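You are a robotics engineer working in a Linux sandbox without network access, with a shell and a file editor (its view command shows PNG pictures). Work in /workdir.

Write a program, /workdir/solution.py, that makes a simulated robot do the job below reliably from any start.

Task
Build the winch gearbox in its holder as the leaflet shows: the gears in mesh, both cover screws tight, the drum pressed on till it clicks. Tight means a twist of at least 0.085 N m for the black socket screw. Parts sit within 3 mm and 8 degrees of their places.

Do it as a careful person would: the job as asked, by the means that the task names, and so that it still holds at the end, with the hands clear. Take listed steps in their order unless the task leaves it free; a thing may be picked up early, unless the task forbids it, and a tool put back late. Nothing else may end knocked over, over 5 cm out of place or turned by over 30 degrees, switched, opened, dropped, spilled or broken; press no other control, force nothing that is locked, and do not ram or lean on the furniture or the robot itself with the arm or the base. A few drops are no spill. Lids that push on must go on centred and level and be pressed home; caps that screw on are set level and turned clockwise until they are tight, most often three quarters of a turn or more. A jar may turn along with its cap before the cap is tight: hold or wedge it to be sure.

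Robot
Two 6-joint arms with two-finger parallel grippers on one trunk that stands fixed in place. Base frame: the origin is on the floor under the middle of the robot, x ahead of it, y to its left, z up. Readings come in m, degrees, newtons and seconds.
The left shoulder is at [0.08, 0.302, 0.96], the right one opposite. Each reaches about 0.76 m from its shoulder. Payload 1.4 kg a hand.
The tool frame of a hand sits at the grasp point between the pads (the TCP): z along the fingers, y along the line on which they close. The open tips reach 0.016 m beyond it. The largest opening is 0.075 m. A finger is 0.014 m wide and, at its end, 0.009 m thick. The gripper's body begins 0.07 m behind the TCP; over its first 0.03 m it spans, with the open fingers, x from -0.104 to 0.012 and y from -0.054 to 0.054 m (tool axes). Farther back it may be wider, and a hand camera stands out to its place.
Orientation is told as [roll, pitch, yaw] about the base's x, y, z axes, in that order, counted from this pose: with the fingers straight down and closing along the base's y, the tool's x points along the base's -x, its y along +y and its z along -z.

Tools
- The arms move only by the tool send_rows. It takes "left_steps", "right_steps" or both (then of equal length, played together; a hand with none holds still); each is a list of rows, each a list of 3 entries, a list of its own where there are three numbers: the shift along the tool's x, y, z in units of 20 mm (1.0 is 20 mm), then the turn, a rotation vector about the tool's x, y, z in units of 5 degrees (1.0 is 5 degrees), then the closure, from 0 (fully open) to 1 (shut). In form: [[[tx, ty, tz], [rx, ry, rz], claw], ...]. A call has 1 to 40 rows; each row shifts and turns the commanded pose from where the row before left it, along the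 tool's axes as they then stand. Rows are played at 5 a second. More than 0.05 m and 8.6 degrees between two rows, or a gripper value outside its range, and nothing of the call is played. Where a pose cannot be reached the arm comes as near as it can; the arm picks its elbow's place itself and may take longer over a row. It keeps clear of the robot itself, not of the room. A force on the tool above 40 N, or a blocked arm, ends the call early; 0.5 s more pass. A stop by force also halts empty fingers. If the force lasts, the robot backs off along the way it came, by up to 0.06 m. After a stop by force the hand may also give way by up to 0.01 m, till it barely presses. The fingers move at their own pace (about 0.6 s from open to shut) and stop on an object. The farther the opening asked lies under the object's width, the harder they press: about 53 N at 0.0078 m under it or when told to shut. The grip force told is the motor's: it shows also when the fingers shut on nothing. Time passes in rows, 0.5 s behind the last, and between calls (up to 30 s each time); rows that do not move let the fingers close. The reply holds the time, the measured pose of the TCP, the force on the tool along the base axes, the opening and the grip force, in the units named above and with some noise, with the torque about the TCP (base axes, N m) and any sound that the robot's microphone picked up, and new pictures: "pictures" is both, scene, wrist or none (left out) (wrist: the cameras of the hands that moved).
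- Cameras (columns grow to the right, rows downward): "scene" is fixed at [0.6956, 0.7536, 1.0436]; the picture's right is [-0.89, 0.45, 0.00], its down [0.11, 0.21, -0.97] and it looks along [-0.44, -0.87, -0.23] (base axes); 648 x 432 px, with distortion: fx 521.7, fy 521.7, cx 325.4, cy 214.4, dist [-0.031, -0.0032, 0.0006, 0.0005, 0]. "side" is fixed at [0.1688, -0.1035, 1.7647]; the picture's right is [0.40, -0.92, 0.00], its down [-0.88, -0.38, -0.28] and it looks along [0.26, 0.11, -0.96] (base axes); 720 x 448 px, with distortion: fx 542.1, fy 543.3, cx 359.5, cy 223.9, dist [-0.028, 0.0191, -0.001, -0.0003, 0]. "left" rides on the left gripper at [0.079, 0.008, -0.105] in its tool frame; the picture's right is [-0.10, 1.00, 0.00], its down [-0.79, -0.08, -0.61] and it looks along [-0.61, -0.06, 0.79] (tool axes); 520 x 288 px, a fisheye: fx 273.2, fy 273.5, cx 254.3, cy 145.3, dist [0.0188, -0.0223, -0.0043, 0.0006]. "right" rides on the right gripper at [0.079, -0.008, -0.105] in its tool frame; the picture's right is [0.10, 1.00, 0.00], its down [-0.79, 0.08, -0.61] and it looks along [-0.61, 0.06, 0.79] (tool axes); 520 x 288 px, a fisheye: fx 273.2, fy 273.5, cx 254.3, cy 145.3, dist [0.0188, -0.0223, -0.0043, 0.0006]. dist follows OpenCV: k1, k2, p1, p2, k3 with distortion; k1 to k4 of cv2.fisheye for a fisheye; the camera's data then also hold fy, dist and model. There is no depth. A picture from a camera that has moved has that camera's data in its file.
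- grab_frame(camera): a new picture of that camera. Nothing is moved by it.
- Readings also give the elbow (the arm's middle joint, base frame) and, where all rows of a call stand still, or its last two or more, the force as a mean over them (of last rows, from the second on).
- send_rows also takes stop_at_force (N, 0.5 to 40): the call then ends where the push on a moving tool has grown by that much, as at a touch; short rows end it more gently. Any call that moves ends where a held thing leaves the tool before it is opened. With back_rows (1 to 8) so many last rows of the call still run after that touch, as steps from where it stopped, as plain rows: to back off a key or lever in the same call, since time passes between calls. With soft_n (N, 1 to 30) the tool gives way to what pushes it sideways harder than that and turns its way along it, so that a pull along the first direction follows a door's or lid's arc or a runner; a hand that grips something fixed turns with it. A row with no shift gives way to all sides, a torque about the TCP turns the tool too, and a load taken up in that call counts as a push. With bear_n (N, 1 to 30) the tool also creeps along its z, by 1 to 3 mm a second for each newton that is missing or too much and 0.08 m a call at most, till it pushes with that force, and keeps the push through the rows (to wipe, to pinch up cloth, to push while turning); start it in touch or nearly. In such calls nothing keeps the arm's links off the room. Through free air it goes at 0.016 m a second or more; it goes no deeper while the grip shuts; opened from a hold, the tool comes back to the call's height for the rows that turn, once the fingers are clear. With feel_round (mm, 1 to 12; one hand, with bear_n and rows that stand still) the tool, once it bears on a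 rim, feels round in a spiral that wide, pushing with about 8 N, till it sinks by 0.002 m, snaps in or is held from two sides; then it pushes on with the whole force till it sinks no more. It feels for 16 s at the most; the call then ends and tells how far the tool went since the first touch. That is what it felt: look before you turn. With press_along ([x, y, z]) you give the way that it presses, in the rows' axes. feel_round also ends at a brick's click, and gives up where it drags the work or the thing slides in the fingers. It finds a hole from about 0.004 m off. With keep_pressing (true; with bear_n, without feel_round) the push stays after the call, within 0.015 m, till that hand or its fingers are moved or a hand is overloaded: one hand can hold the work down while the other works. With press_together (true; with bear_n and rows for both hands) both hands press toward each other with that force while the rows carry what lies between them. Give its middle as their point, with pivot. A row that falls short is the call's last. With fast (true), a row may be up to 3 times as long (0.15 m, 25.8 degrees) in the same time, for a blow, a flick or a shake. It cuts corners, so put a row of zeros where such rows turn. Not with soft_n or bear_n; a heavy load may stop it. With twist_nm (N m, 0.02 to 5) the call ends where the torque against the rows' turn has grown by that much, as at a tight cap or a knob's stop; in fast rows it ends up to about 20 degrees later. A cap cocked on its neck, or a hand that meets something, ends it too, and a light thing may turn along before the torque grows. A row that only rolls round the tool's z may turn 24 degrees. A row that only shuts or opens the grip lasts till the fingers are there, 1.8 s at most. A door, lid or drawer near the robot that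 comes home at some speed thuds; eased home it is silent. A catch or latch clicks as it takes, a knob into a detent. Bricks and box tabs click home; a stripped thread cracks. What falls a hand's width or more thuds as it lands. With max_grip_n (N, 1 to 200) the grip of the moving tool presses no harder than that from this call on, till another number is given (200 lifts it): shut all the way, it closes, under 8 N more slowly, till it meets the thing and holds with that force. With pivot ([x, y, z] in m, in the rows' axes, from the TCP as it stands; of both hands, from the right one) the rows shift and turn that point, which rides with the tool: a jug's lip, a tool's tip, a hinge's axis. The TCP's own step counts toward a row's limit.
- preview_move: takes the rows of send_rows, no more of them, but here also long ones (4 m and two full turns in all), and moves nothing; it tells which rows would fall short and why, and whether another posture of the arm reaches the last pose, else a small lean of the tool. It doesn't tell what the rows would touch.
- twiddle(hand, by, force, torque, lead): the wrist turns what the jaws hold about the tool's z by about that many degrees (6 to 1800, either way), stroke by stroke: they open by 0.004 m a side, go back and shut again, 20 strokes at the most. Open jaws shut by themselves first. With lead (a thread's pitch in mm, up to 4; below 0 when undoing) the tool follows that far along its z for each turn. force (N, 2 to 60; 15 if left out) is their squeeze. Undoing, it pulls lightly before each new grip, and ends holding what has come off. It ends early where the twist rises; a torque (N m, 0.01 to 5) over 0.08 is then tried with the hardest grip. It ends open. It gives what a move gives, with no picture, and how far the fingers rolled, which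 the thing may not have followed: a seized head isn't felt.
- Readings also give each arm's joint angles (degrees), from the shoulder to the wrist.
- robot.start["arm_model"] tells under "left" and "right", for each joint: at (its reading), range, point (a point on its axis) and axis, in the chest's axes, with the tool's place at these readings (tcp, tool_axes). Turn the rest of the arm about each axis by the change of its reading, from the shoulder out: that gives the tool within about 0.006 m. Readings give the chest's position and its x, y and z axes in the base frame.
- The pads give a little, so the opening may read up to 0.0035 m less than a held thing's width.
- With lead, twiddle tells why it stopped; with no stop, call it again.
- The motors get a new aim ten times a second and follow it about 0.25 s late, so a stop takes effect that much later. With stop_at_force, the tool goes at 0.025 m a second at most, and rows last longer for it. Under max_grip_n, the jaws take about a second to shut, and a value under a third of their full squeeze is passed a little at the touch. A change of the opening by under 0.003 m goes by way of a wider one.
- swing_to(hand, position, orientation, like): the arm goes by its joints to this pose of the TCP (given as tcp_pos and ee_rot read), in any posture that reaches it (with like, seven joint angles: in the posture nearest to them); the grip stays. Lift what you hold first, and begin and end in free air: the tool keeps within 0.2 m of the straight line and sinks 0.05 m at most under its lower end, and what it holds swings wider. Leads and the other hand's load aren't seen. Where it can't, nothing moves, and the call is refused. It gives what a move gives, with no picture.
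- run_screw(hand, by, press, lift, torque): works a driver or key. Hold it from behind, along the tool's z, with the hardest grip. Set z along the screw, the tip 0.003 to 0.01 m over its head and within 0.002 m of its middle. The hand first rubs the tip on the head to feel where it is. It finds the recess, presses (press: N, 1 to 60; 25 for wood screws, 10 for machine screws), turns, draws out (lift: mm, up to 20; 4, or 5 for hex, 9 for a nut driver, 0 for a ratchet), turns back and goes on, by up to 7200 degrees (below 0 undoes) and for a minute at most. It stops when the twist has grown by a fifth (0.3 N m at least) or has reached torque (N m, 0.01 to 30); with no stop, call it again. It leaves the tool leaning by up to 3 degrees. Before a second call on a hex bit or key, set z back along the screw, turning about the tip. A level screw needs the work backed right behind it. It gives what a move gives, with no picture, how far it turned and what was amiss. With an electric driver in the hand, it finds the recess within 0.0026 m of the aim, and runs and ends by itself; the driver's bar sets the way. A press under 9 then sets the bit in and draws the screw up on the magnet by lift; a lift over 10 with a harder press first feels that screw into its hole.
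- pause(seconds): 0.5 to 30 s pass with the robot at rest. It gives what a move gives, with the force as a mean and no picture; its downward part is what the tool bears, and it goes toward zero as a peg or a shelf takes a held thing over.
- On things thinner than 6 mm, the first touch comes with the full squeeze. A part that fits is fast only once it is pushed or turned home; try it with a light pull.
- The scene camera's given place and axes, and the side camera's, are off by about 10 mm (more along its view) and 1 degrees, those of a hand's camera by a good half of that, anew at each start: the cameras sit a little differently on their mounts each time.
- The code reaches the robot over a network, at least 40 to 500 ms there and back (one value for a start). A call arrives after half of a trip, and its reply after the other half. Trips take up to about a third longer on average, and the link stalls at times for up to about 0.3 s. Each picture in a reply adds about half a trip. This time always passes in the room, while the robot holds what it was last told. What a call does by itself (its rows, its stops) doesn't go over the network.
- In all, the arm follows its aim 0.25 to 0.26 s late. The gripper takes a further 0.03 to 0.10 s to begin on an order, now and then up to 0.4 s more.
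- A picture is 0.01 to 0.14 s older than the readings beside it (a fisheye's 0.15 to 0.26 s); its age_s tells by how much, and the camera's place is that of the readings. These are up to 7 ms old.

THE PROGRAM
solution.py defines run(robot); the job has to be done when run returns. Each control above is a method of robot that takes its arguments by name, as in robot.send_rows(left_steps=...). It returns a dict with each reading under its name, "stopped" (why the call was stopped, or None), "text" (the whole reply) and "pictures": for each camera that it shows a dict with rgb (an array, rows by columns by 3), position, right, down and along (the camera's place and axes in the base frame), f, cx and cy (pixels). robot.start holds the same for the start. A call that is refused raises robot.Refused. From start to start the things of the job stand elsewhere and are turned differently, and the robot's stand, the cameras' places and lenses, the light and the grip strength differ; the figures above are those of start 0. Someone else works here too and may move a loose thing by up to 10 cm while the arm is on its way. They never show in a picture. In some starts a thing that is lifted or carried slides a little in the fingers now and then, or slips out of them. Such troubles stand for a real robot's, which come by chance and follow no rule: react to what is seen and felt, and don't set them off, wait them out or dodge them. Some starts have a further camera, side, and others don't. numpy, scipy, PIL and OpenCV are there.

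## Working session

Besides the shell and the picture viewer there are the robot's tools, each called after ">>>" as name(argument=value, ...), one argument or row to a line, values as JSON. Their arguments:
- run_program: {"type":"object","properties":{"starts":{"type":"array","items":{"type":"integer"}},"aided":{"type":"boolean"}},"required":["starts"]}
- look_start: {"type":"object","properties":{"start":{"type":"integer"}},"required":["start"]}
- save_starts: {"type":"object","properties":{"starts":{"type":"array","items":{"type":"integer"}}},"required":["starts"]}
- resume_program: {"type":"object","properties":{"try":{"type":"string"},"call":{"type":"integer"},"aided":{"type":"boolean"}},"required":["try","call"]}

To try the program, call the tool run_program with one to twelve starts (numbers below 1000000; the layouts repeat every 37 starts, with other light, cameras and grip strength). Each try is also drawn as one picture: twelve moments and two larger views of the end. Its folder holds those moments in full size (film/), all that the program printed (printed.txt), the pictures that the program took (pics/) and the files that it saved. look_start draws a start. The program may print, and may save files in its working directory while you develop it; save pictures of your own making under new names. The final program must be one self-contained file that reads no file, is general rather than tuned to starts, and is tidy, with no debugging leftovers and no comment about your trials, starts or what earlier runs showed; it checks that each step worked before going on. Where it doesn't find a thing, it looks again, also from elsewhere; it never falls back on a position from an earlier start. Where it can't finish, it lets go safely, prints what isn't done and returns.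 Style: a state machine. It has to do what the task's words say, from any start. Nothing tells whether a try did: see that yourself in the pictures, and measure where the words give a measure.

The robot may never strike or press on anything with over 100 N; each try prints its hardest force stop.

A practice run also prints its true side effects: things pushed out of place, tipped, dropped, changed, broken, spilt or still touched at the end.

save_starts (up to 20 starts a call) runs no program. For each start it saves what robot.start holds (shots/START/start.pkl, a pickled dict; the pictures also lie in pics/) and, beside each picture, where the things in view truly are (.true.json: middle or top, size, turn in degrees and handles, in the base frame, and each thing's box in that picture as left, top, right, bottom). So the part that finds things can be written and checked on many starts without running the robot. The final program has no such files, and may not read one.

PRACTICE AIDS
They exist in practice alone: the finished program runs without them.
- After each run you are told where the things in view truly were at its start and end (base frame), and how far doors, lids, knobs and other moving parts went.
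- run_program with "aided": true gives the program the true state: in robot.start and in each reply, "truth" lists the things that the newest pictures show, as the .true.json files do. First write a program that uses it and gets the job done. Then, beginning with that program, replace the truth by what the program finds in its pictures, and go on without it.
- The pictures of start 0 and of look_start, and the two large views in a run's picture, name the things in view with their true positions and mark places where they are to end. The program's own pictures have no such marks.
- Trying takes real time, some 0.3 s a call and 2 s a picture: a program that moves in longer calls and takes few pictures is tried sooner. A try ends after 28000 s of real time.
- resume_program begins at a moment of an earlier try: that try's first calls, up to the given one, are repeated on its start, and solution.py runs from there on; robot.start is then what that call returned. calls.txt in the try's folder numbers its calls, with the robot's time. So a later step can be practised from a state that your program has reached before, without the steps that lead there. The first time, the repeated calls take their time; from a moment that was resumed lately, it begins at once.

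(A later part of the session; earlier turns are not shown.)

```bash
cd /workdir && cat src/f_bench.py
```

```text
# --------------------------------------------------------------------------
# Finding what is on the table
# --------------------------------------------------------------------------

WOOD = ('beech', 'table', 'bronze')
DARK = ('black', 'grey')
STEEL = ('grey', 'white', 'black', 'glass')
COLOURS_OF = {'bush': ('bronze',), 'short shaft': STEEL, 'long shaft': STEEL, 'spacer': DARK,
              'orange gear': ('orange',), 'pinion': ('white',), 'blue gear': ('blue',),
              'cover': ('glass',), 'screw': DARK, 'drum': ('red',)}
CELL = 2 * MM
CELLS = np.stack(np.meshgrid(*(c + (np.arange(n // 2) + 0.5) * CELL for c, n in zip(Relief.CORNER, Relief.SIZE)),
                             [0.0], indexing='ij'), -1)[:, :, 0]


def cell_of(points):
    return tuple(np.clip(((points[..., :2] - Relief.CORNER) / CELL).astype(int), 0, np.array(CELLS.shape[:2]) - 1).T)


class Thing:
    """A part of the gearbox, and where it is."""

    def __init__(self, kind, pose):
        self.kind, self.pose = kind, pose

    @property
    def shape(self):
        return SHAPES[self.kind]

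    def solids(self):
        return [self.pose @ solid for solid in self.shape.solids()]

    @property
    def middle(self):
        return self.pose @ at((0, 0), self.shape.height / 2)

    @property
    def lying(self):
        return self.pose.R[2, 2] < 0.7

    def bearings(self):
        """Itself, and the ways in which it could lie on its side at the same place."""
        things = [self]
        if self.kind == 'screw':
            for yaw in range(0, 360, 30):
                R = spin(yaw) @ turn([0, np.radians(75), 0])
                things.append(Thing(self.kind, Pose(self.pose.p + UP * 4.7 * MM - R[:, 2] * self.shape.height / 2, R)))
        return things

    def likeness(self, shot):
        return likeness(shot, self.solids(), COLOURS_OF[self.kind])


def likeness(shot, solids, colours):
    """How well a silhouette agrees with the pixels of these colours, from 0 to 1.

    Also gives how many of its pixels are in view, and how far the colours lie off it, in pixels.
    """
    corners = shot.project(np.concatenate(solids))
    low = np.maximum(corners.min(0) - 8, 0).astype(int)
    high = np.minimum(corners.max(0) + 9, shot.hidden.shape[::-1]).astype(int)
    if (high - low < 12).any():
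        return 0.0, 0, np.zeros(2)
    crop = np.s_[low[1]:high[1], low[0]:high[0]]
    whole = shot.paint(solids)[crop]
    inside = whole & ~shot.hidden[crop]
    own = shot.coloured(colours, crop) & grown(whole, 4)
    if inside.sum() < 0.25 * whole.sum() or not (own & inside).any():
        return 0.0, inside.sum(), np.zeros(2)
    found = own | (inside & shot.coloured(STEEL, crop))
    offset = np.mean(np.nonzero(found), 1) - np.mean(np.nonzero(inside), 1)
    score = (found & inside).sum() / (found | inside).sum() * min(1, 1.6 * own[inside].mean())
    return score, inside.sum(), offset[::-1]


def agreement(shots, solids, colours):
    """The likeness in the two best of the pictures that show the solids large enough."""
    scores = [score * min(1, pixels / 60) for score, pixels, _ in (likeness(s, solids, colours) for s in shots)]
    return np.mean(sorted(scores)[-2:])


def centred(shot, thing):
    """The thing, shifted on its level till it lies on its colour in the picture."""
    for _ in range(3):
        middle = thing.middle
        way = shot.on_level(shot.project(middle) + thing.likeness(shot)[2], middle[2]) - middle
        thing = Thing(thing.kind, thing.pose.shifted(way))
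    return thing


def shaft_fit(shot, pose, doubt):
    """A shaft's pose in the block, the share of its edges found, and that of a long one's upper end."""
    pose, share = align(shot, above(SHAPES['short shaft'], BLOCK_TOP - HOLE_FLOOR + 2 * MM), pose,
                        freedom((0.7, 0.7, 0), (doubt, doubt, 0)), 1.5)
    upper = above(SHAPES['long shaft'], SHAPES['short shaft'].height + 3 * MM)
    return pose, share, align(shot, upper, pose, freedom((0.3, 0.3, 0)))[1]


def foot_shift(shot, shaft, rim, screens):
    """How far the foot of a held shaft is off its pose, by what it hides of the bush under it.

    rim is the top of that bush, and screens are solids that may hide some of it too.
    """
    flange = grown(shot.paint([rim @ ring(SHAPES['bush'].radius, 0)[0]]), -1) & ~grown(shot.paint(screens), 2)
    steel = np.maximum(shot.rgb[flange] @ [-0.6, 0, 1], 0)
    if len(steel) < 100:
        return np.zeros(3)
    foot = shaft @ np.r_[ring(2 * MM, 0)[0], ring(2.8 * MM, MM)[0], ring(2.8 * MM, 0.02)[0]]
    shifts = np.array([spin(shot.tool.yaw) @ (x, y, 0) for x in range(-24, 25) for y in range(-5, 6)]) * 0.25 * MM
    masks = np.array([shot.paint([foot + shift])[flange] for shift in shifts])
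    match = unit(masks - masks.mean(1, keepdims=True)) @ unit(steel - steel.mean())
    return shifts[match.argmax()] * (match.max() > 0.7)


def top_view(shots, colours, z, farthest=0.5):
    """For each of CELLS, the share of the views that show these colours at that height; -1 if none."""
    votes, total = np.zeros((2,) + CELLS.shape[:2], np.float32)
    for shot in shots:
        way = CELLS + (UP * z - shot.pose.p)
        near = (norm(way) < farthest) & (way @ shot.pose.R[:, 2] > 0.5 * norm(way))
        uv = shot.project(way[near] + shot.pose.p)
        seen = shot.shows(uv)
        near[near] = seen
        u, v = np.rint(uv[seen]).astype(int).T
        weight = norm(way[near]) ** -3
        votes[near] += weight * shot.coloured(colours)[v, u]
        total[near] += weight
    return np.where(total > 0, votes / (total + 1e-9), -1)


def find_slab(view, half):
    """The level frame of the rectangle that stands out best in a top view, and how well."""
    reach = int((norm(half) + 0.012) / CELL)
    spots = np.dstack(np.meshgrid(*[np.arange(-reach, reach + 1) * CELL] * 2, indexing='ij'))
    best = Pose([0, 0, TABLE]), 0.0
    for yaw in range(-90, 90, 3):
        beyond = (abs(spots @ spin(yaw)[:2, :2]) - half).max(2)
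        inside, around = beyond < 0, (beyond > 0) & (beyond < 0.01)
        merit = cv2.filter2D(np.maximum(view, 0), -1, np.float32(inside / inside.sum() - around / around.sum()))
        if merit.max() > best[1]:
            best = Pose(at(CELLS[np.unravel_index(merit.argmax(), merit.shape)], TABLE), spin(yaw)), merit.max()
    return best


def nearest_views(shots, points):
    """The two pictures that show the points best."""
    rated = [(shot.shows(shot.project(points)).mean(), norm(shot.pose.p - points.mean(0)), shot) for shot in shots]
    return [shot for share, _, shot in sorted(rated, key=lambda r: r[1] / (r[0] ** 2 + 1e-6))[:2] if share > 0.5]


def fit_slab(shots, outline, pose, turns=(0, 180)):
    """The best fit of an outline near a rough pose, which may be the wrong way round."""
    fits = []
    for yaw in turns:
        fit, shares = Pose(pose.p, spin(yaw) @ pose.R), [0.0]
        for k, shot in enumerate(nearest_views(shots, pose @ outline(UP)[0])):
            fit, share = align(shot, outline, fit, freedom((0, 0, 2), (3, 3, 0)), 0 if k else 2.5)
            shares.append(share)
        fits.append((fit, np.mean(shares[1:] or shares)))
    return max(fits, key=lambda fit: fit[1])


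def find_case(shots):
    pose, merit = find_slab(top_view(shots, ('purple',), TABLE + FLOOR, 0.35), CASE_HALF)
    if merit < 0.3:
        return None
    pose, share = fit_slab(shots, case_outline, pose)
    filled = max(likeness(shot, [pose @ solid for solid in CASE_SOLIDS], ('purple',))[0] for shot in shots)
    return pose if share > 0.5 and filled > 0.8 else None


def covers(pose, half, point):
    return (abs((pose.inv() @ point)[:2]) < half).all()


class Bench:
    """The table as far as it is known: the case, the parts, and all that is in the way."""

    def __init__(self):
        self.case = self.block = self.rest = None
        self.loose, self.fitted = [], []
        self.ground = np.zeros(CELLS.shape[:2], np.uint8)
        self.mat = self.bare = np.zeros(CELLS.shape[:2], bool)

    def fixtures(self):
        stem = box((5 * MM, 5 * MM), 0, 80 * MM, (0, KEY_HOLE))
        groups = ((self.case, CASE_SOLIDS + [HOLDER]), (self.block, [BLOCK, stem, KEY_HANDLE]), (self.rest, REST_BARS))
        return [TRUNK] + [pose @ solid for pose, solids in groups if pose for solid in solids]

    def relief(self, without=()):
        things = [thing for thing in self.loose + self.fitted if thing not in without]
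        return Relief(self.ground, self.fixtures() + [solid for thing in things for solid in thing.solids()])

    def of_kind(self, kind):
        return [thing for thing in self.loose if thing.kind == kind]

    def at_place(self, place):
        """The fitted parts on the axis at this place of the case."""
        axis = self.case @ at((0, place), 0)
        return [thing for thing in self.fitted if norm((thing.pose.p - axis)[:2]) < 4 * MM]

    def with_moved(self, thing, there):
        """The bench as it would be with a loose thing at another place."""
        bench = copy.copy(self)
        bench.loose = [there if other is thing else other for other in self.loose]
        return bench

    def swap_names(self, thing, kind):
        """The thing has proved to be of this kind, so one that was taken for such is of its kind."""
        others = self.of_kind(kind)
        if others:
            others[0].kind, others[0].pose = thing.kind, Pose(at(others[0].middle, thing.pose.p[2]))
        thing.kind = kind
        self.loose.append(self.loose.pop(self.loose.index(thing)))

    def find_again(self, shots, lost):
        """Looks for one thing in new pictures; whether it was found."""
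        others = self.loose = [thing for thing in self.loose if thing is not lost]
        found = self.sight_cover(shots) if lost.kind == 'cover' else self.sightings(shots, [lost.kind], others)
        self.loose = others + found
        return bool(found)

    def read(self, shots, wanted):
        """Takes in a round of pictures. wanted are the kinds of the parts that are not fitted yet."""
        self.read_ground(shots)
        self.read_block(shots)
        self.loose = self.sight_cover(shots) if 'cover' in wanted else []
        self.loose += self.sightings(shots, wanted)

    def read_block(self, shots):
        """The block is found by the red key that stands at one of its ends."""
        key = find_slab(top_view(shots, ('red',), TABLE + KEY_HANDLE[:, 2].mean()), KEY_HANDLE.max(0)[:2] - (0, KEY_HOLE))[0]
        guesses = [key @ Pose([0, 0, 0], spin(yaw + half)) @ Pose([0, -KEY_HOLE, 0])
                   for yaw in (-6, -3, 0, 3, 6) for half in (0, 180)]
        fits = [fit_slab(shots, block_outline, guess, (0,)) for guess in guesses + [self.block] if guess]
        pose, share = max(fits, key=lambda fit: fit[1] + agreement(shots, [fit[0] @ BLOCK], WOOD))
        if share > 0.25:
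            self.block = pose

    def shafts_in_block(self, shots):
        """A rating for each length of shaft in each hole of the block that holds one."""
        for y in BLOCK_HOLES:
            pose = Pose(self.block @ at((0, y), HOLE_FLOOR))
            fits = [shaft_fit(shot, pose, 1) for shot in nearest_views(shots, pose.p[None] + UP * 0.04)]
            if fits and np.mean([fit[1] for fit in fits]) > 0.42:
                yield 1.5, Thing('short shaft', pose)
                yield 1.5 + np.mean([fit[2] for fit in fits]), Thing('long shaft', pose)

    def sight_cover(self, shots):
        """The cover, on its rest or flat on the table."""
        found = []
        for z in (REST_TOP, 0) if self.rest else (REST_TOP,):
            pose, merit = find_slab(top_view(shots, ('glass',), TABLE + z + 4 * MM), CASE_HALF)
            if merit > 0.3:
                found.append(fit_slab(shots, SHAPES['cover'].outline, pose.shifted(UP * z)))
        if not found:
            return []
        pose = max(found, key=lambda fit: fit[1])[0]
        if pose.p[2] > TABLE + REST_TOP / 2:
            self.rest = pose.shifted(-UP * REST_TOP)
        return [Thing('cover', pose)]

    def read_ground(self, shots):
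        """Maps the mat, the bare table, and the height of the large things that stand on it.

        Dark things count as boxes; white ones, like the leaflet, rise away from the robot.
        """
        teal, wood, dark, white = (top_view(shots, colours, MAT) for colours in
                                   (('mat',), ('table', 'beech'), DARK, ('white',)))
        _, patches, stats, _ = cv2.connectedComponentsWithStats(np.uint8(grown(grown(teal > 0.5, -2), 4)))
        if len(stats) < 2:
            raise Trouble('the cutting mat is not in view')
        self.mat = grown(patches == 1 + stats[1:, cv2.CC_STAT_AREA].argmax(), -2)
        self.bare = self.mat | (wood > 0.3)
        near, right = np.percentile(CELLS[self.bare][:, :2], 0.3, axis=0)
        other = (teal >= 0) & (teal + wood < 0.12) & (CELLS[..., 0] > near + 0.015) & (CELLS[..., 1] > right + 0.015)
        boxes = grown(grown(other & (dark > 0.5), -9), 9)
        _, patches = cv2.connectedComponents(np.uint8(grown(grown(other & ~boxes, -7), 7)))
        slopes = (np.bincount(patches.ravel(), white.ravel() > 0.6) * CELL ** 2 > 0.003)[patches] & (patches > 0)
        depth = np.zeros(slopes.shape)
        for k in range(1, len(depth)):
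            depth[k] = np.where(slopes[k] | ((teal[k] < 0) & (depth[k - 1] > 0)), depth[k - 1] + CELL, 0)
        heights = np.maximum(np.where(depth > 0, 1.45 * depth + 8 * MM, 0), grown(boxes, 13) * 0.08)
        self.ground = np.minimum(heights / MM, 255).astype(np.uint8)

    def floor_at(self, point):
        """The height on which a part stands at this point; None where none is to be expected."""
        for cover in self.of_kind('cover'):
            if covers(cover.pose, CASE_HALF - 2 * MM, point):
                return cover.pose.p[2] + cover.shape.height
        if covers(self.case, HOLDER.max(0)[:2], point) or (self.block and covers(self.block, BLOCK_HALF, point)):
            return None
        return TABLE

    def on_table(self, thing):
        """Whether the thing has bare table around it, or stands on the cover."""
        around = ring(thing.shape.radius + 9 * MM, 0, 24, thing.middle)[0]
        return thing.pose.p[2] > TABLE + 5 * MM or self.bare[cell_of(around)].mean() > 0.45

    def blobs(self, shots, kind):
        """Places for a thing of this kind under the blobs of its colour, each with its nearest picture."""
        shape, found = SHAPES[kind], []
        floors = {TABLE} | {cover.pose.p[2] + cover.shape.height for cover in self.of_kind('cover')}
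        for shot in shots:
            mask = grown(grown(shot.coloured(COLOURS_OF[kind]), 1), -1)
            _, _, stats, centres = cv2.connectedComponentsWithStats(np.uint8(mask))
            for z in floors:
                feet = shot.on_level(centres[1:], z + shape.height / 2) - UP * shape.height / 2
                away = norm(feet - shot.pose.p)
                size = stats[1:, cv2.CC_STAT_AREA] * (away / shot.focal[0]) ** 2
                size /= shape.radius * (1.8 * shape.radius + shape.height)
                for k in np.nonzero((away < 0.42) & (size > 0.25) & (size < 2.5))[0]:
                    thing = Thing(kind, Pose(at(feet[k], z)))
                    if self.floor_at(thing.pose.p) == z and self.on_table(thing):
                        found.append((away[k] / min(size[k], 0.7), thing, shot))
        kept = []
        for _, thing, shot in sorted(found, key=lambda blob: blob[0]):
            if sum(norm(thing.pose.p - other.pose.p) < 6 * MM for other, _ in kept) < 2:
                kept.append((thing, shot))
        return kept

    def sightings(self, shots, wanted, known=()):
        """The likeliest places of the wanted parts, apart from the known things."""
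        rated = list(self.shafts_in_block(shots)) if self.block else []
        for kind in sorted(set(wanted) - {'cover', 'short shaft', 'long shaft'}):
            for thing, shot in self.blobs(shots, kind):
                for bearing in thing.bearings():
                    guess = centred(shot, bearing)
                    if guess.likeness(shot)[0] < 0.35:
                        continue
                    colour = agreement(shots, guess.solids(), COLOURS_OF[kind])
                    edges = [align(view, guess.shape.outline, centred(view, guess).pose, freedom(shifts=(1, 1, 0)))[1]
                             for view in nearest_views(shots, guess.middle[None])]
                    if colour > 0.3 and edges:
                        rated.append((np.mean(edges) + 0.3 * colour - 0.05 * guess.lying, guess))
        found, wanted = [], list(wanted)
        for score, thing in sorted(rated, key=lambda pair: -pair[0]):
            apart = all(norm((thing.middle - other.middle)[:2]) > thing.shape.radius + other.shape.radius
                        for other in found + [other for other in known if other.kind != 'cover'])
            if score > 0.35 and apart and thing.kind in wanted:
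                wanted.remove(thing.kind)
                found.append(thing)
        return found
```

```bash
cd /workdir && cat src/g_plan.py
```

```text
# --------------------------------------------------------------------------
# How to take a part, where to put it, and the way there
# --------------------------------------------------------------------------

# A step of the leaflet: the part, its place along the case, and the heights over the table
# at which its foot enters and at which it is seated.
Step = collections.namedtuple('Step', 'kind place entry seat')
LEAFLET = [Step(kind, place, entry * MM, seat * MM) for kind, place, entry, seat in (
    ('bush', IN, 16, 8), ('bush', OUT, 16, 8), ('bush', MID, 16, 8),
    ('short shaft', IN, 21.5, 7.5), ('short shaft', MID, 21.5, 7.5), ('long shaft', OUT, 21.5, 7.5),
    ('spacer', OUT, 65.5, 21.5), ('orange gear', MID, 50.5, 21.5), ('pinion', IN, 50.5, 21.5),
    ('blue gear', OUT, 65.5, 30.5), ('cover', 0, 65.5, 42),
    ('screw', SCREW_HOLES[0], 48, 42), ('screw', SCREW_HOLES[1], 48, 42), ('drum', OUT, 65.5, 48))]

# How far over a part's foot the fingertips end, its width there, and the most that the
# fingers may lean when it is fitted.
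Grip = collections.namedtuple('Grip', 'height width lean')
GRIPS = {kind: Grip(height * MM, width * MM, lean) for kind, height, width, lean in (
    ('bush', 8.4, 17, 25), ('short shaft', 31, 6, 50), ('long shaft', 46, 6, 50), ('spacer', 2, 11, 20),
    ('orange gear', 10.5, 18, 15), ('pinion', 10.5, 11, 15), ('blue gear', 2, 48, 15),
    ('cover', 1, 54, 15), ('screw', 10.7, 10, 25), ('drum', 8, 30, 15))}
TILTS = (0, 5, -7, 10, 15, -14, 20, 25, 30, 40, 50)
PORCH = 0.255                       # from this x on, the hand can turn clear of the trunk
LET_GO = 7 * MM                     # how much wider than a part the fingers open to leave it


def grasp_of(thing, yaw, tilt, roll=0.0):
    """The tool's pose for gripping a thing, with the heading counted from the thing's own."""
    grip, slope = GRIPS[thing.kind], np.sin(np.radians(abs(roll)))
    point = thing.pose @ at((0, 0), grip.height)
    point[2] = max(point[2], TABLE + 1.2 * MM + (grip.width / 2 + 14 * MM) * slope)
    return tips_at(point, attitude(thing.pose.yaw + yaw, tilt, roll))


def between_pads(kind, held):
    """The pose in the tool frame that a part takes once the pads have squeezed it."""
    height, R = GRIPS[kind].height, held.R
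    for k in (2, 1) if kind == 'cover' else (2,):
        R = turn(cross(R[:, k], unit(R[:, k] * [1, 0, 1]))) @ R
    return Pose((held @ at((0, 0), height)) * [1, 0, 1] - R[:, 2] * height, R)


def swivel(arm, pose):
    """The tool's heading, counted from the direction in which the arm reaches out."""
    out = pose.p - arm_base(arm.hand)
    return wrap(pose.yaw - np.degrees(np.arctan2(out[1], out[0])))


def rate(arm, relief, pose, widths, rise, sight, least_view=0.0):
    """How good a pose is by reach, room and the view of the points sight; -inf if impossible."""
    if abs(swivel(arm, pose)) > 125 or posture(arm.hand, pose)[2] < -0.025:
        return -np.inf
    if any(norm(pose.p - other.p) < 0.015 and angle_between(pose.R, other.R) < 20 for other in arm.barred):
        return -np.inf
    spare = arm.spare(pose, rise)
    room = relief.room(pose, *widths) if spare > 3 * MM else 0
    if not room:
        return -np.inf
    view = relief.seen((pose.shifted(UP * rise / 2) @ arm.mount).p, sight)
    if view < least_view:
        return -np.inf
    across = max(0, -SIDE[arm.hand] * pose.p[1])
    return (min(spare / 0.03, 1) + min(np.log(room), 1.8) + 2 * view - (swivel(arm, pose) / 110) ** 2 / 2
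            - 5 * across)


class Plan:
    """Which arm takes a thing and how, and the pose in which the thing is to be left."""

    def __init__(self, arm, thing, angles, opening):
        self.arm, self.thing, self.angles, self.opening = arm, thing, angles, opening
        self.merit = self.goal = self.step = None

    def grasp(self):
        return grasp_of(self.thing, *self.angles)

    def held(self):
        return self.grasp().inv() @ self.thing.pose


def best(plans):
    return max((plan for plan in plans if plan and plan.merit > -np.inf), key=lambda plan: plan.merit, default=None)


def plan_grasp(arm, thing, relief, tilt, roll=0, askew=False):
    """The best way for this arm to take the thing with this lean of the fingers, or None."""
    width = GRIPS[thing.kind].width
    sight = thing.pose @ ring(width / 2, max(GRIPS[thing.kind].height, 3 * MM), 8)[0]
    if thing.kind == 'cover':
        ways = [(side + skew, abs(skew)) for side in (-90, 90) for skew in (range(-25, 26, 5) if askew else (0,))]
    else:
        ways = [(yaw, 0) for yaw in range(-180, 180, 6 if askew else 12)]
    for spread in (14 * MM, 8 * MM):
        plans = []
        for yaw, skew in ways:
            across = (width + 14 * MM * np.sin(np.radians(skew))) / np.cos(np.radians(skew))
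            plan = Plan(arm, thing, (yaw, tilt, roll), min(across + spread, OPENING))
            plan.merit = (rate(arm, relief, plan.grasp(), (width, plan.opening), 0.02, sight, 0.2)
                          - 0.04 * (abs(tilt) + skew + 2 * abs(roll)) + 50 * spread)
            plans.append(plan)
        if best(plans):
            return best(plans)
    return None


def plan_goal(arm, kind, held, place, rise, relief, yaws):
    """The merit and the pose of the best of these turns for leaving a held part at a place."""
    width = GRIPS[kind].width
    sight = place @ ring(5 * MM, min(rise, 0.01), 8)[0]
    goals = [Pose(place.p, spin(yaw) @ place.R) for yaw in yaws]
    goals = [goal for goal in goals if abs(swivel(arm, goal @ held.inv())) < 88] or goals
    return max(((rate(arm, relief, goal @ held.inv(), (width, width + LET_GO), rise, sight), goal) for goal in goals),
               key=lambda rated: rated[0])


def plan_fitting(arms, bench, thing, step):
    """The best way to take a thing straight to its seat, or None."""
    around = bench.relief([thing])
    within = bench.relief([thing] + bench.at_place(step.place))
    seat = bench.case @ Pose([0, step.place, step.seat])
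    yaws = (0,) if thing.kind == 'cover' else range(0, 360, 12)
    plans = []
    for arm in arms:
        for tilt in (tilt for tilt in TILTS if tilt <= GRIPS[thing.kind].lean):
            plan = plan_grasp(arm, thing, around, tilt)
            if plan:
                merit, plan.goal = plan_goal(arm, thing.kind, plan.held(), seat, step.entry - step.seat + 0.015,
                                             within, yaws)
                plan.merit, plan.step = plan.merit + merit, step
                if plan.merit > -np.inf and any(p.arm is arm and p.merit > plan.merit for p in plans):
                    break
                plans.append(plan)
    return best(plans)


def free_spots(bench, thing, relief):
    """Some places on the mat with room for the thing and the fingers, the handiest first."""
    taken = (relief.layers[1][::2, ::2] > 0) | ~bench.mat
    free = cv2.distanceTransform(np.uint8(~taken), cv2.DIST_L2, 5)[::4, ::4] * CELL
    spots = CELLS[::4, ::4] + UP * TABLE
    need = min(thing.shape.radius, CASE_HALF[0]) + 0.012
    out = np.min([norm(spots[..., :2] - arm_base(hand)[:2]) for hand in HANDS], 0)
    cost = 3 * abs(out - 0.4) + norm(spots - thing.pose.p) - 6 * np.minimum(free, need + 0.035)
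    kept = []
    for spot in spots[free > need][np.argsort(cost[free > need])]:
        if len(kept) < 14 and all(norm(spot - other) > 0.03 for other in kept):
            kept.append(spot)
    return kept


def places_aside(arm, bench, thing, held, relief):
    """Poses on free places of the mat in which the arm can leave a thing that it holds so."""
    for spot in free_spots(bench, thing, relief):
        yaws = [yaw for yaw in range(-180, 180, 15) if relief.lift(Pose(spot, spin(yaw)) @ thing.shape.skin()) <= 0]
        if yaws:
            merit, goal = plan_goal(arm, thing.kind, held, Pose(spot), 0.02, relief, yaws)
            if merit > -np.inf:
                yield goal


def plans_aside(arms, bench, thing):
    """Ways to set a thing down on a free place of the mat."""
    relief = bench.relief([thing])
    plans = (list(filter(None, (plan_grasp(arm, thing, relief, tilt) for arm in arms for tilt in TILTS)))
             or list(filter(None, (plan_grasp(arm, thing, relief, tilt, roll, True) for arm in arms
                                   for tilt in (-20, -10, 20, 30, 40, 45, 50) for roll in (-10, -5, 0, 5, 10)))))
    for plan in sorted(plans, key=lambda plan: -plan.merit)[:3]:
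        for plan.goal in places_aside(plan.arm, bench, thing, plan.held(), relief):
            yield plan


def plan_staging(arms, bench, thing, step):
    """A way to set a thing down where it can be taken up again for its step, or None."""
    for plan in itertools.islice(plans_aside(arms, bench, thing), 8):
        there = Thing(thing.kind, plan.goal)
        if plan_fitting(arms, bench.with_moved(thing, there), there, step):
            return plan
    return None


def within_reach(arm, pose):
    """The pose, drawn toward the middle of the arm's range as far as it needs to be reached."""
    base = arm_base(arm.hand)
    middle = at(base + 0.33 * unit(unit(at(pose.p - base, 0)) + [0.5, 0, 0]), min(pose.p[2] + 0.02, TABLE + 0.14))
    for _ in range(12):
        lack = 4 * MM - arm.spare(pose)
        if lack < 0:
            break
        pose = pose.shifted(unit(middle - pose.p) * min(lack + 2 * MM, 0.03))
    return pose


def between(arm, start, goal):
    """Poses on the line from start to goal, between which the wrist turns the way that it can."""
    turns = swivel(arm, start), swivel(arm, goal)
    leans = np.array([[start.tilt, start.roll], [goal.tilt, goal.roll]])
    count = 2 + int(max(norm(goal.p - start.p) / 0.035, norm(leans[1] - leans[0]) / 6,
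                        (abs(turns[1] - turns[0]) + abs(wrap(goal.yaw - turns[1] - start.yaw + turns[0]))) / 9))
    for share in np.linspace(0, 1, count):
        point = start.p + (goal.p - start.p) * share
        yaw = turns[0] + (turns[1] - turns[0]) * share - swivel(arm, Pose(point))
        yield Pose(point, attitude(yaw, *(leans[0] + (leans[1] - leans[0]) * share)))


def way_over(arm, start, goal, relief, skin):
    """Poses on a level way from over start to over goal, on which the skin clears everything.

    Close to the trunk the hand does not turn: it goes straight out from there, and straight in.
    """
    porches = [pose.shifted([max(0, PORCH - pose.p[0]) * (pose.p[2] < TRUNK[:, 2].max()), 0, 0]) for pose in (start, goal)]
    course = [start, *between(arm, *porches), goal]
    level = TABLE
    for _ in range(3):
        poses = [within_reach(arm, Pose(at(pose.p, max(pose.p[2], level)), pose.R)) for pose in course]
        lacks = [relief.lift(pose @ skin) + 0.012 for pose in poses]
        if max(lacks) < MM:
            break
        level = max(max(level, pose.p[2]) + lack for pose, lack in zip(poses, lacks) if lack > 0)
    return poses


def way_up(arm, pose, level):
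    """Poses from this one up to a level, as straight as the arm's reach allows."""
    poses = [pose]
    for height in np.arange(pose.p[2] + 0.015, level, 0.015):
        poses.append(within_reach(arm, Pose(at(poses[-1].p, height), pose.R)))
    return poses


def head_grasp(screw, yaw):
    """The tool's pose for turning a screw in the cover by its head."""
    return Pose(at(screw.pose.p, TABLE + POST_TOP + Cover.height + 2.5 * MM + HEEL[2]), attitude(yaw, 0))


def plan_turning(arms, bench, screw):
    """The arm, and the headings from and to which its upright fingers can turn a screw clockwise."""
    relief, width = bench.relief([screw]), GRIPS['screw'].width
    point = head_grasp(screw, 0).p
    yaws, options = np.arange(-130, 131, 10), []
    for arm in arms:
        ahead = -swivel(arm, Pose(point))
        merits = np.array([rate(arm, relief, head_grasp(screw, ahead + yaw), (width, width + 9 * MM), 0.02,
                                point[None]) for yaw in yaws])
        options += [(merits[k:k + count].mean() + 0.5 * count, arm, ahead + yaws[k + count - 1], ahead + yaws[k])
                    for count in range(4, 14) for k in range(len(yaws) - count + 1)]
    merit, *plan = max(options, key=lambda option: option[0])
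    if merit == -np.inf:
        raise Trouble('there is no room to turn the screw')
    return plan


class Hunt:
    """Where a hole may lie around its measured place, given where a part did not go in."""
    SPOTS = np.stack(np.meshgrid(*[np.arange(-20, 21) * 0.25 * MM] * 2, [0], indexing='ij'), -1)[:, :, 0]
    CAPTURE = 0.9 * MM

    def __init__(self, yaw):
        """The pads centre a part from the sides, so there is more doubt along the heading yaw."""
        local = self.SPOTS @ spin(yaw) / MM
        self.odds = np.exp(-norm(local / (1.2, 0.7, 1)) ** 2 / 2) + 0.08 * np.exp(-norm(local / (2.8, 1.4, 1)) ** 2 / 2)

    def missed(self, offset):
        self.odds *= 1 - 0.85 * np.exp(-(norm(self.SPOTS - at(offset, 0)) / self.CAPTURE) ** 4)

    def best(self):
        chance = cv2.GaussianBlur(self.odds, (0, 0), 2.4)
        return self.SPOTS[np.unravel_index(chance.argmax(), chance.shape)]
```

```bash
cd /workdir && sed -n 1,300p src/h_job.py
```

```text
# --------------------------------------------------------------------------
# The job
# --------------------------------------------------------------------------

# Views as (x, y, z, yaw, tilt) for the left hand, mirrored for the right. The first are for
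# finding the case; in the survey, x and y count from the case.
OVERVIEWS = ((0.25, 0.02, 0.92, -15, -10), (0.33, 0.06, 0.88, -15, -10), (0.36, 0.0, 0.92, -40, 0),
             (0.28, 0.12, 0.92, -10, -10))
SURVEY = ((-0.11, 0.06, 0.88, -10, -15), (0.01, 0.06, 0.87, -15, -10), (0.13, 0.11, 0.88, -15, 15),
          (0.14, 0.25, 0.88, 25, 5), (0.09, 0.32, 0.87, -60, -15), (0.0, 0.20, 0.87, 30, -15),
          (-0.10, 0.25, 0.88, 0, -15))
PARK = (0.24, 0.43, 0.95, 0, 0)

# For each gear: degrees from one tooth to the next, and the way along the case that leads
# away from what it could come to rest on.
TEETH = {'orange gear': (12, 1), 'pinion': (36, 1), 'blue gear': (12, -1)}
ON_SHAFT = ('spacer', 'orange gear', 'pinion', 'blue gear', 'cover', 'drum')
SHAFTS = ('short shaft', 'long shaft')
WIDE = ('orange gear', 'blue gear', 'drum')     # these hide the case when they are close over it
SEATED = 2.5 * MM                           # how far over its seat a part may seem to stop
SCREW_HOME = 38 * MM                        # the height of a tight screw's foot
RUN_DOWN = 1300                             # degrees from a screw's first thread to its seat
TIGHT = 0.14                                # N m, with room for the errors of the reading
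MOST_PRESS = 34                             # N on the drum
MOST_TOUCHES = 18                           # in one search for a hole
MOST_TROUBLES = 6                           # in one step


def view_of(arm, view, origin=(0.0, 0.0)):
    x, y, z, yaw, tilt = view
    side = SIDE[arm.hand]
    return within_reach(arm, Pose([origin[0] + x, origin[1] + side * y, z], attitude(side * yaw, tilt)))


class Job:
    """The state machine: each state is a method that returns the next state."""

    def __init__(self, robot):
        self.robot = robot
        self.arms = [Arm(robot, hand) for hand in HANDS]
        self.arm = self.arms[1]
        self.bench = Bench()
        self.todo = list(LEAFLET)
        self.plan = None
        self.held = None            # the pose of the part in the hand, in the tool frame
        self.target = None          # the pose in which that part is about to enter
        self.lightly = True         # whether the joints' friction lets the hand feel a light touch
        self.troubles = 0

    def run(self):
        state = self.orient
        while state:
            try:
                state = state()
            except (Trouble, self.robot.Refused) as trouble:
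                print(f'{state.__name__}: {trouble}')
                self.troubles += 1
                state = None if state == self.finish else self.recover if self.troubles < MOST_TROUBLES else self.finish
        for step in self.todo:
            print(f'not done: the {step.kind}')

    # ---- moving ----

    def use(self, arm):
        """Makes this the working arm, with the other one out of its way."""
        if arm is not self.arm:
            self.travel(view_of(self.arm, PARK))
            self.arm = arm

    def way_to(self, goal):
        """Poses that take the hand up, over everything, and down to a goal."""
        arm, start = self.arm, self.arm.pose
        skin = gripper_skin(round(max(arm.width, OPENING * (1 - arm.claw)), 2))
        if self.held:
            skin = np.r_[skin, self.held @ self.plan.thing.shape.skin()]
        over = way_over(arm, start, goal, self.bench.relief(), skin)
        rise, fall = way_up(arm, start, over[0].p[2]), way_up(arm, goal, over[-1].p[2])
        return rise[1:] + over + fall[::-1]

    def travel(self, goal):
        arm = self.arm
        stopped = arm.move(*self.way_to(goal), step=0.04, learn=0.4)
        if stopped:
            raise Trouble(stopped)
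        if norm(arm.pose.p - goal.p) > 0.015 or angle_between(arm.pose.R, goal.R) > 5:
            raise Trouble('the hand did not get to its place')

    def descend(self, pose):
        """Takes the open fingers down to a pose under them."""
        over = pose.shifted(UP * np.clip(self.arm.pose.p[2] - pose.p[2] - 2 * MM, 3 * MM, 0.02))
        if self.arm.move(over, pose, step=4 * MM, learn=0.7, stop_at_force=18):
            raise Trouble(f'the hand met something on the way down to the {self.plan.thing.kind}')

    def rise(self, height):
        self.arm.shift(UP * height, step=4 * MM)

    @property
    def part(self):
        """The pose of the part in the hand."""
        return self.arm.pose @ self.held

    @property
    def height(self):
        """How high over the table the foot of the part in the hand is."""
        return self.part.p[2] - TABLE

    def holding(self, pose, height):
        """The tool's pose with the held part on the upright line of a pose, at this height."""
        return Pose(at(pose.p, TABLE + height), pose.R) @ self.held.inv()

    def hop(self, height):
        """Lifts the held part straight to this height, and brings it onto the target's line there."""
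        self.arm.move(self.holding(self.part, height), self.holding(self.target, height), step=3 * MM)

    def sink(self, seat, rim=None):
        """Lowers the held part to the height seat, or till it rests on the rim or on something else.

        The joints' friction can feel like a touch, so a stop at another height is tried more firmly.
        """
        for count in range(5):
            before = self.height
            self.arm.touch(before - seat + 6 * MM, 8 if self.lightly and not count else 12)
            self.check_grip()
            stuck = count and self.height > before - MM
            if count and not stuck:
                self.lightly = False
            if stuck or self.height < seat + SEATED or (rim and abs(self.height - rim) < 2 * MM):
                break

    def close_on(self, thing):
        before = self.arm.pose
        self.arm.set_opening(0)
        self.check_grip()
        self.held = between_pads(thing.kind, before.toward(self.arm.pose, 0.5).inv() @ thing.pose)

    def check_grip(self):
        if abs(self.arm.width + 1.5 * MM - GRIPS[self.plan.thing.kind].width) > 2.8 * MM:
            raise Trouble(f'the fingers stand {self.arm.width / MM:.0f} mm apart on the {self.plan.thing.kind}')

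    def let_go(self):
        self.arm.set_opening(GRIPS[self.plan.thing.kind].width + LET_GO)
        self.held = None

    # ---- seeing ----

    def measure(self, shot, outline, pose, covariance, search=2.0):
        return align(shot, outline, pose, covariance, search)

    def see_thing(self, shot, thing, doubt):
        """Measures a thing that stands where it's thought to be, give or take doubt millimetres."""
        if thing.kind.endswith('shaft'):
            pose, share, _ = shaft_fit(shot, thing.pose, doubt)
            there = share > 0.4
        else:
            start = thing if thing.kind == 'cover' else centred(shot, thing)
            pose, share = self.measure(shot, thing.shape.outline, start.pose,
                                       freedom((0, 0, 2 * (thing.kind == 'cover')), (doubt, doubt, 0)))
            there = share > 0.15 and Thing(thing.kind, pose).likeness(shot)[0] > 0.25
        if not there:
            raise Trouble(f'the {thing.kind} is not where it was')
        thing.pose = pose

    def see_held(self, level):
        """Measures how the part sits in the hand while its foot rests on a known level."""
        shot = self.arm.look()
        pose = shot.tool @ self.held
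        doubt = freedom((0.3, 0.5, 0.7), (1.3, 0.5, 0.1), spin(shot.tool.yaw))
        pose, share = self.measure(shot, self.plan.thing.shape.outline, Pose(at(pose.p, level), pose.R), doubt)
        if share > 0.4:
            self.held = shot.tool.inv() @ pose

    def see_foot(self, shot):
        """Measures the foot of the shaft in the hand against the bush under it."""
        step, shaft = self.plan.step, shot.tool @ self.held
        rim = self.bench.case @ Pose([0, step.place, step.entry])
        posts = [post for post in (self.bench.case @ solid for solid in CASE_SOLIDS[1:])
                 if (post.mean(0) - rim.p)[:2] @ (shot.pose.p - rim.p)[:2] > 0]
        self.held = shot.tool.inv() @ shaft.shifted(foot_shift(shot, shaft, rim, posts))

    @property
    def hover(self):
        """How far over the rim the camera sees the held part together with where it's to go."""
        if self.plan.thing.kind not in SHAFTS:
            return 0.028 if self.plan.thing.kind in WIDE else 0.015
        eye = self.held.inv() @ self.arm.mount.p
        return np.clip(4.7 * MM * eye[2] / norm(eye[:2]), 6 * MM, 11 * MM)

    def see_case(self, shot):
        pose, share = self.measure(shot, case_outline, self.bench.case, freedom((0, 0, 0.5), (0.7, 0.7, 0)), 2)
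        if share > 0.4:
            self.bench.case = pose

    def is_screw(self, shot, thing):
        """Whether what was taken for the spacer from afar is a screw."""
        guesses = [centred(shot, guess) for guess in [thing] + Thing('screw', thing.pose).bearings()]
        shares = [align(shot, guess.shape.outline, guess.pose, freedom(shifts=(1.5, 1.5, 0)), 2)[1] for guess in guesses]
        return max(shares[1:]) > shares[0] + 0.12

    def calibrate(self, pictures):
        """Finds the camera's place on the hand and the arm's errors; gives the located pictures."""
        arm = self.arm
        arm.mount = camera_on_tool(pictures, arm.nominal, arm.width)
        arm.correction = Correction(arm.hand)
        shots = [arm.look(picture) for picture in pictures]
        if self.bench.case:
            arm.correction.terms[16:] += max(SQUARES, key=lambda shift: agreement(
                shots, [self.bench.case.shifted(-shift) @ solid for solid in CASE_SOLIDS], ('purple',)))
        return [arm.look(picture) for picture in pictures]

    # ---- states: finding things ----

    def orient(self):
        """Looks for the case from above."""
        self.use(self.arms[0])
        pictures = [self.robot.start['pictures'][self.arm.hand]]
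        for view in OVERVIEWS:
            self.travel(view_of(self.arm, view))
            pictures.append(self.arm.snap())
            if len(pictures) > 2:
                self.bench.case = find_case(self.calibrate(pictures[::-1]))
                if self.bench.case:
                    return self.survey
        raise Trouble('the case is not in view')

    def survey(self):
        """Looks over the whole table with both hands."""
        shots = []
        for arm in sorted(self.arms, key=lambda arm: arm is not self.arm):
            self.use(arm)
            arm.claw = 0.0
            pictures = []
            for view in SURVEY:
                self.travel(view_of(arm, view, self.bench.case.p))
                pictures.append(arm.snap())
            shots += [arm.look(picture) for picture in pictures] if self.bench.block else self.calibrate(pictures)
        if not self.bench.fitted:
            self.bench.case = find_case(shots) or self.bench.case
        self.bench.read(shots, [step.kind for step in self.todo])
        return self.choose

    def search(self):
        """Looks around the place where the thing of the plan was last."""
        lost, arm = self.plan.thing, self.arm
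        arm.claw, shots = 0.0, []
        over = np.array([max(lost.pose.p[0], PORCH + 0.015), lost.pose.p[1], TABLE + 0.14])
        for yaw in (0, -60, 60):
            self.travel(within_reach(arm, Pose(over, attitude(yaw - swivel(arm, Pose(over)), -10))))
            shots.append(arm.look())
        return self.choose if self.bench.find_again(shots, lost) else self.survey

    def choose(self):
        """Plans the next step of the leaflet, or what has to be done before it."""
        if not self.todo:
            return self.finish
        step = self.todo[0]
        things = self.bench.of_kind(step.kind)
        if not things:
            self.plan = None
            raise Trouble(f'the {step.kind} was not found')
        riders = [thing for thing in self.bench.loose if step.kind == 'cover' and thing.pose.p[2] > things[0].pose.p[2] + MM
                  and covers(things[0].pose, CASE_HALF, thing.pose.p)]
        if riders:
            self.plan = next(plans_aside(self.arms, self.bench, riders[0]), None)
        else:
            self.plan = (best(plan_fitting(self.arms, self.bench, thing, step) for thing in things)
                         or best(plan_staging(self.arms, self.bench, thing, step) for thing in things))
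        if not self.plan:
            raise Trouble(f'no way was found to take the {step.kind}')
        return self.approach

    # ---- states: handling a part ----

    def approach(self):
        """Goes over the thing, and makes sure that it is there."""
        plan, thing = self.plan, self.plan.thing
        self.use(plan.arm)
        self.arm.claw = 1 - plan.opening / OPENING
        grasp, before = plan.grasp(), thing.pose.p
        clear = self.bench.relief().lift(grasp @ gripper_skin(plan.opening)) + 0.01
        over = within_reach(self.arm, grasp.shifted(UP * clear))
        if grasp.p[0] < PORCH and not self.arm.can_pass(self.way_to(over) + [grasp]):
            self.arm.barred.append(grasp)
            return self.choose
        self.travel(over)
        shot = self.arm.look()
        if thing.kind == 'spacer' and self.is_screw(shot, thing):
            self.bench.swap_names(thing, 'screw')
            return self.choose
        self.see_thing(shot, thing, 2.5)
        return self.choose if norm(thing.pose.p - before) > 6 * MM else self.grip

    def grip(self):
        plan, thing = self.plan, self.plan.thing
        self.descend(plan.grasp().shifted(UP * 7 * MM))
        self.see_thing(self.arm.look(), thing, 1)
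        self.descend(plan.grasp())
        self.close_on(thing)
        if thing.kind == 'cover':
```

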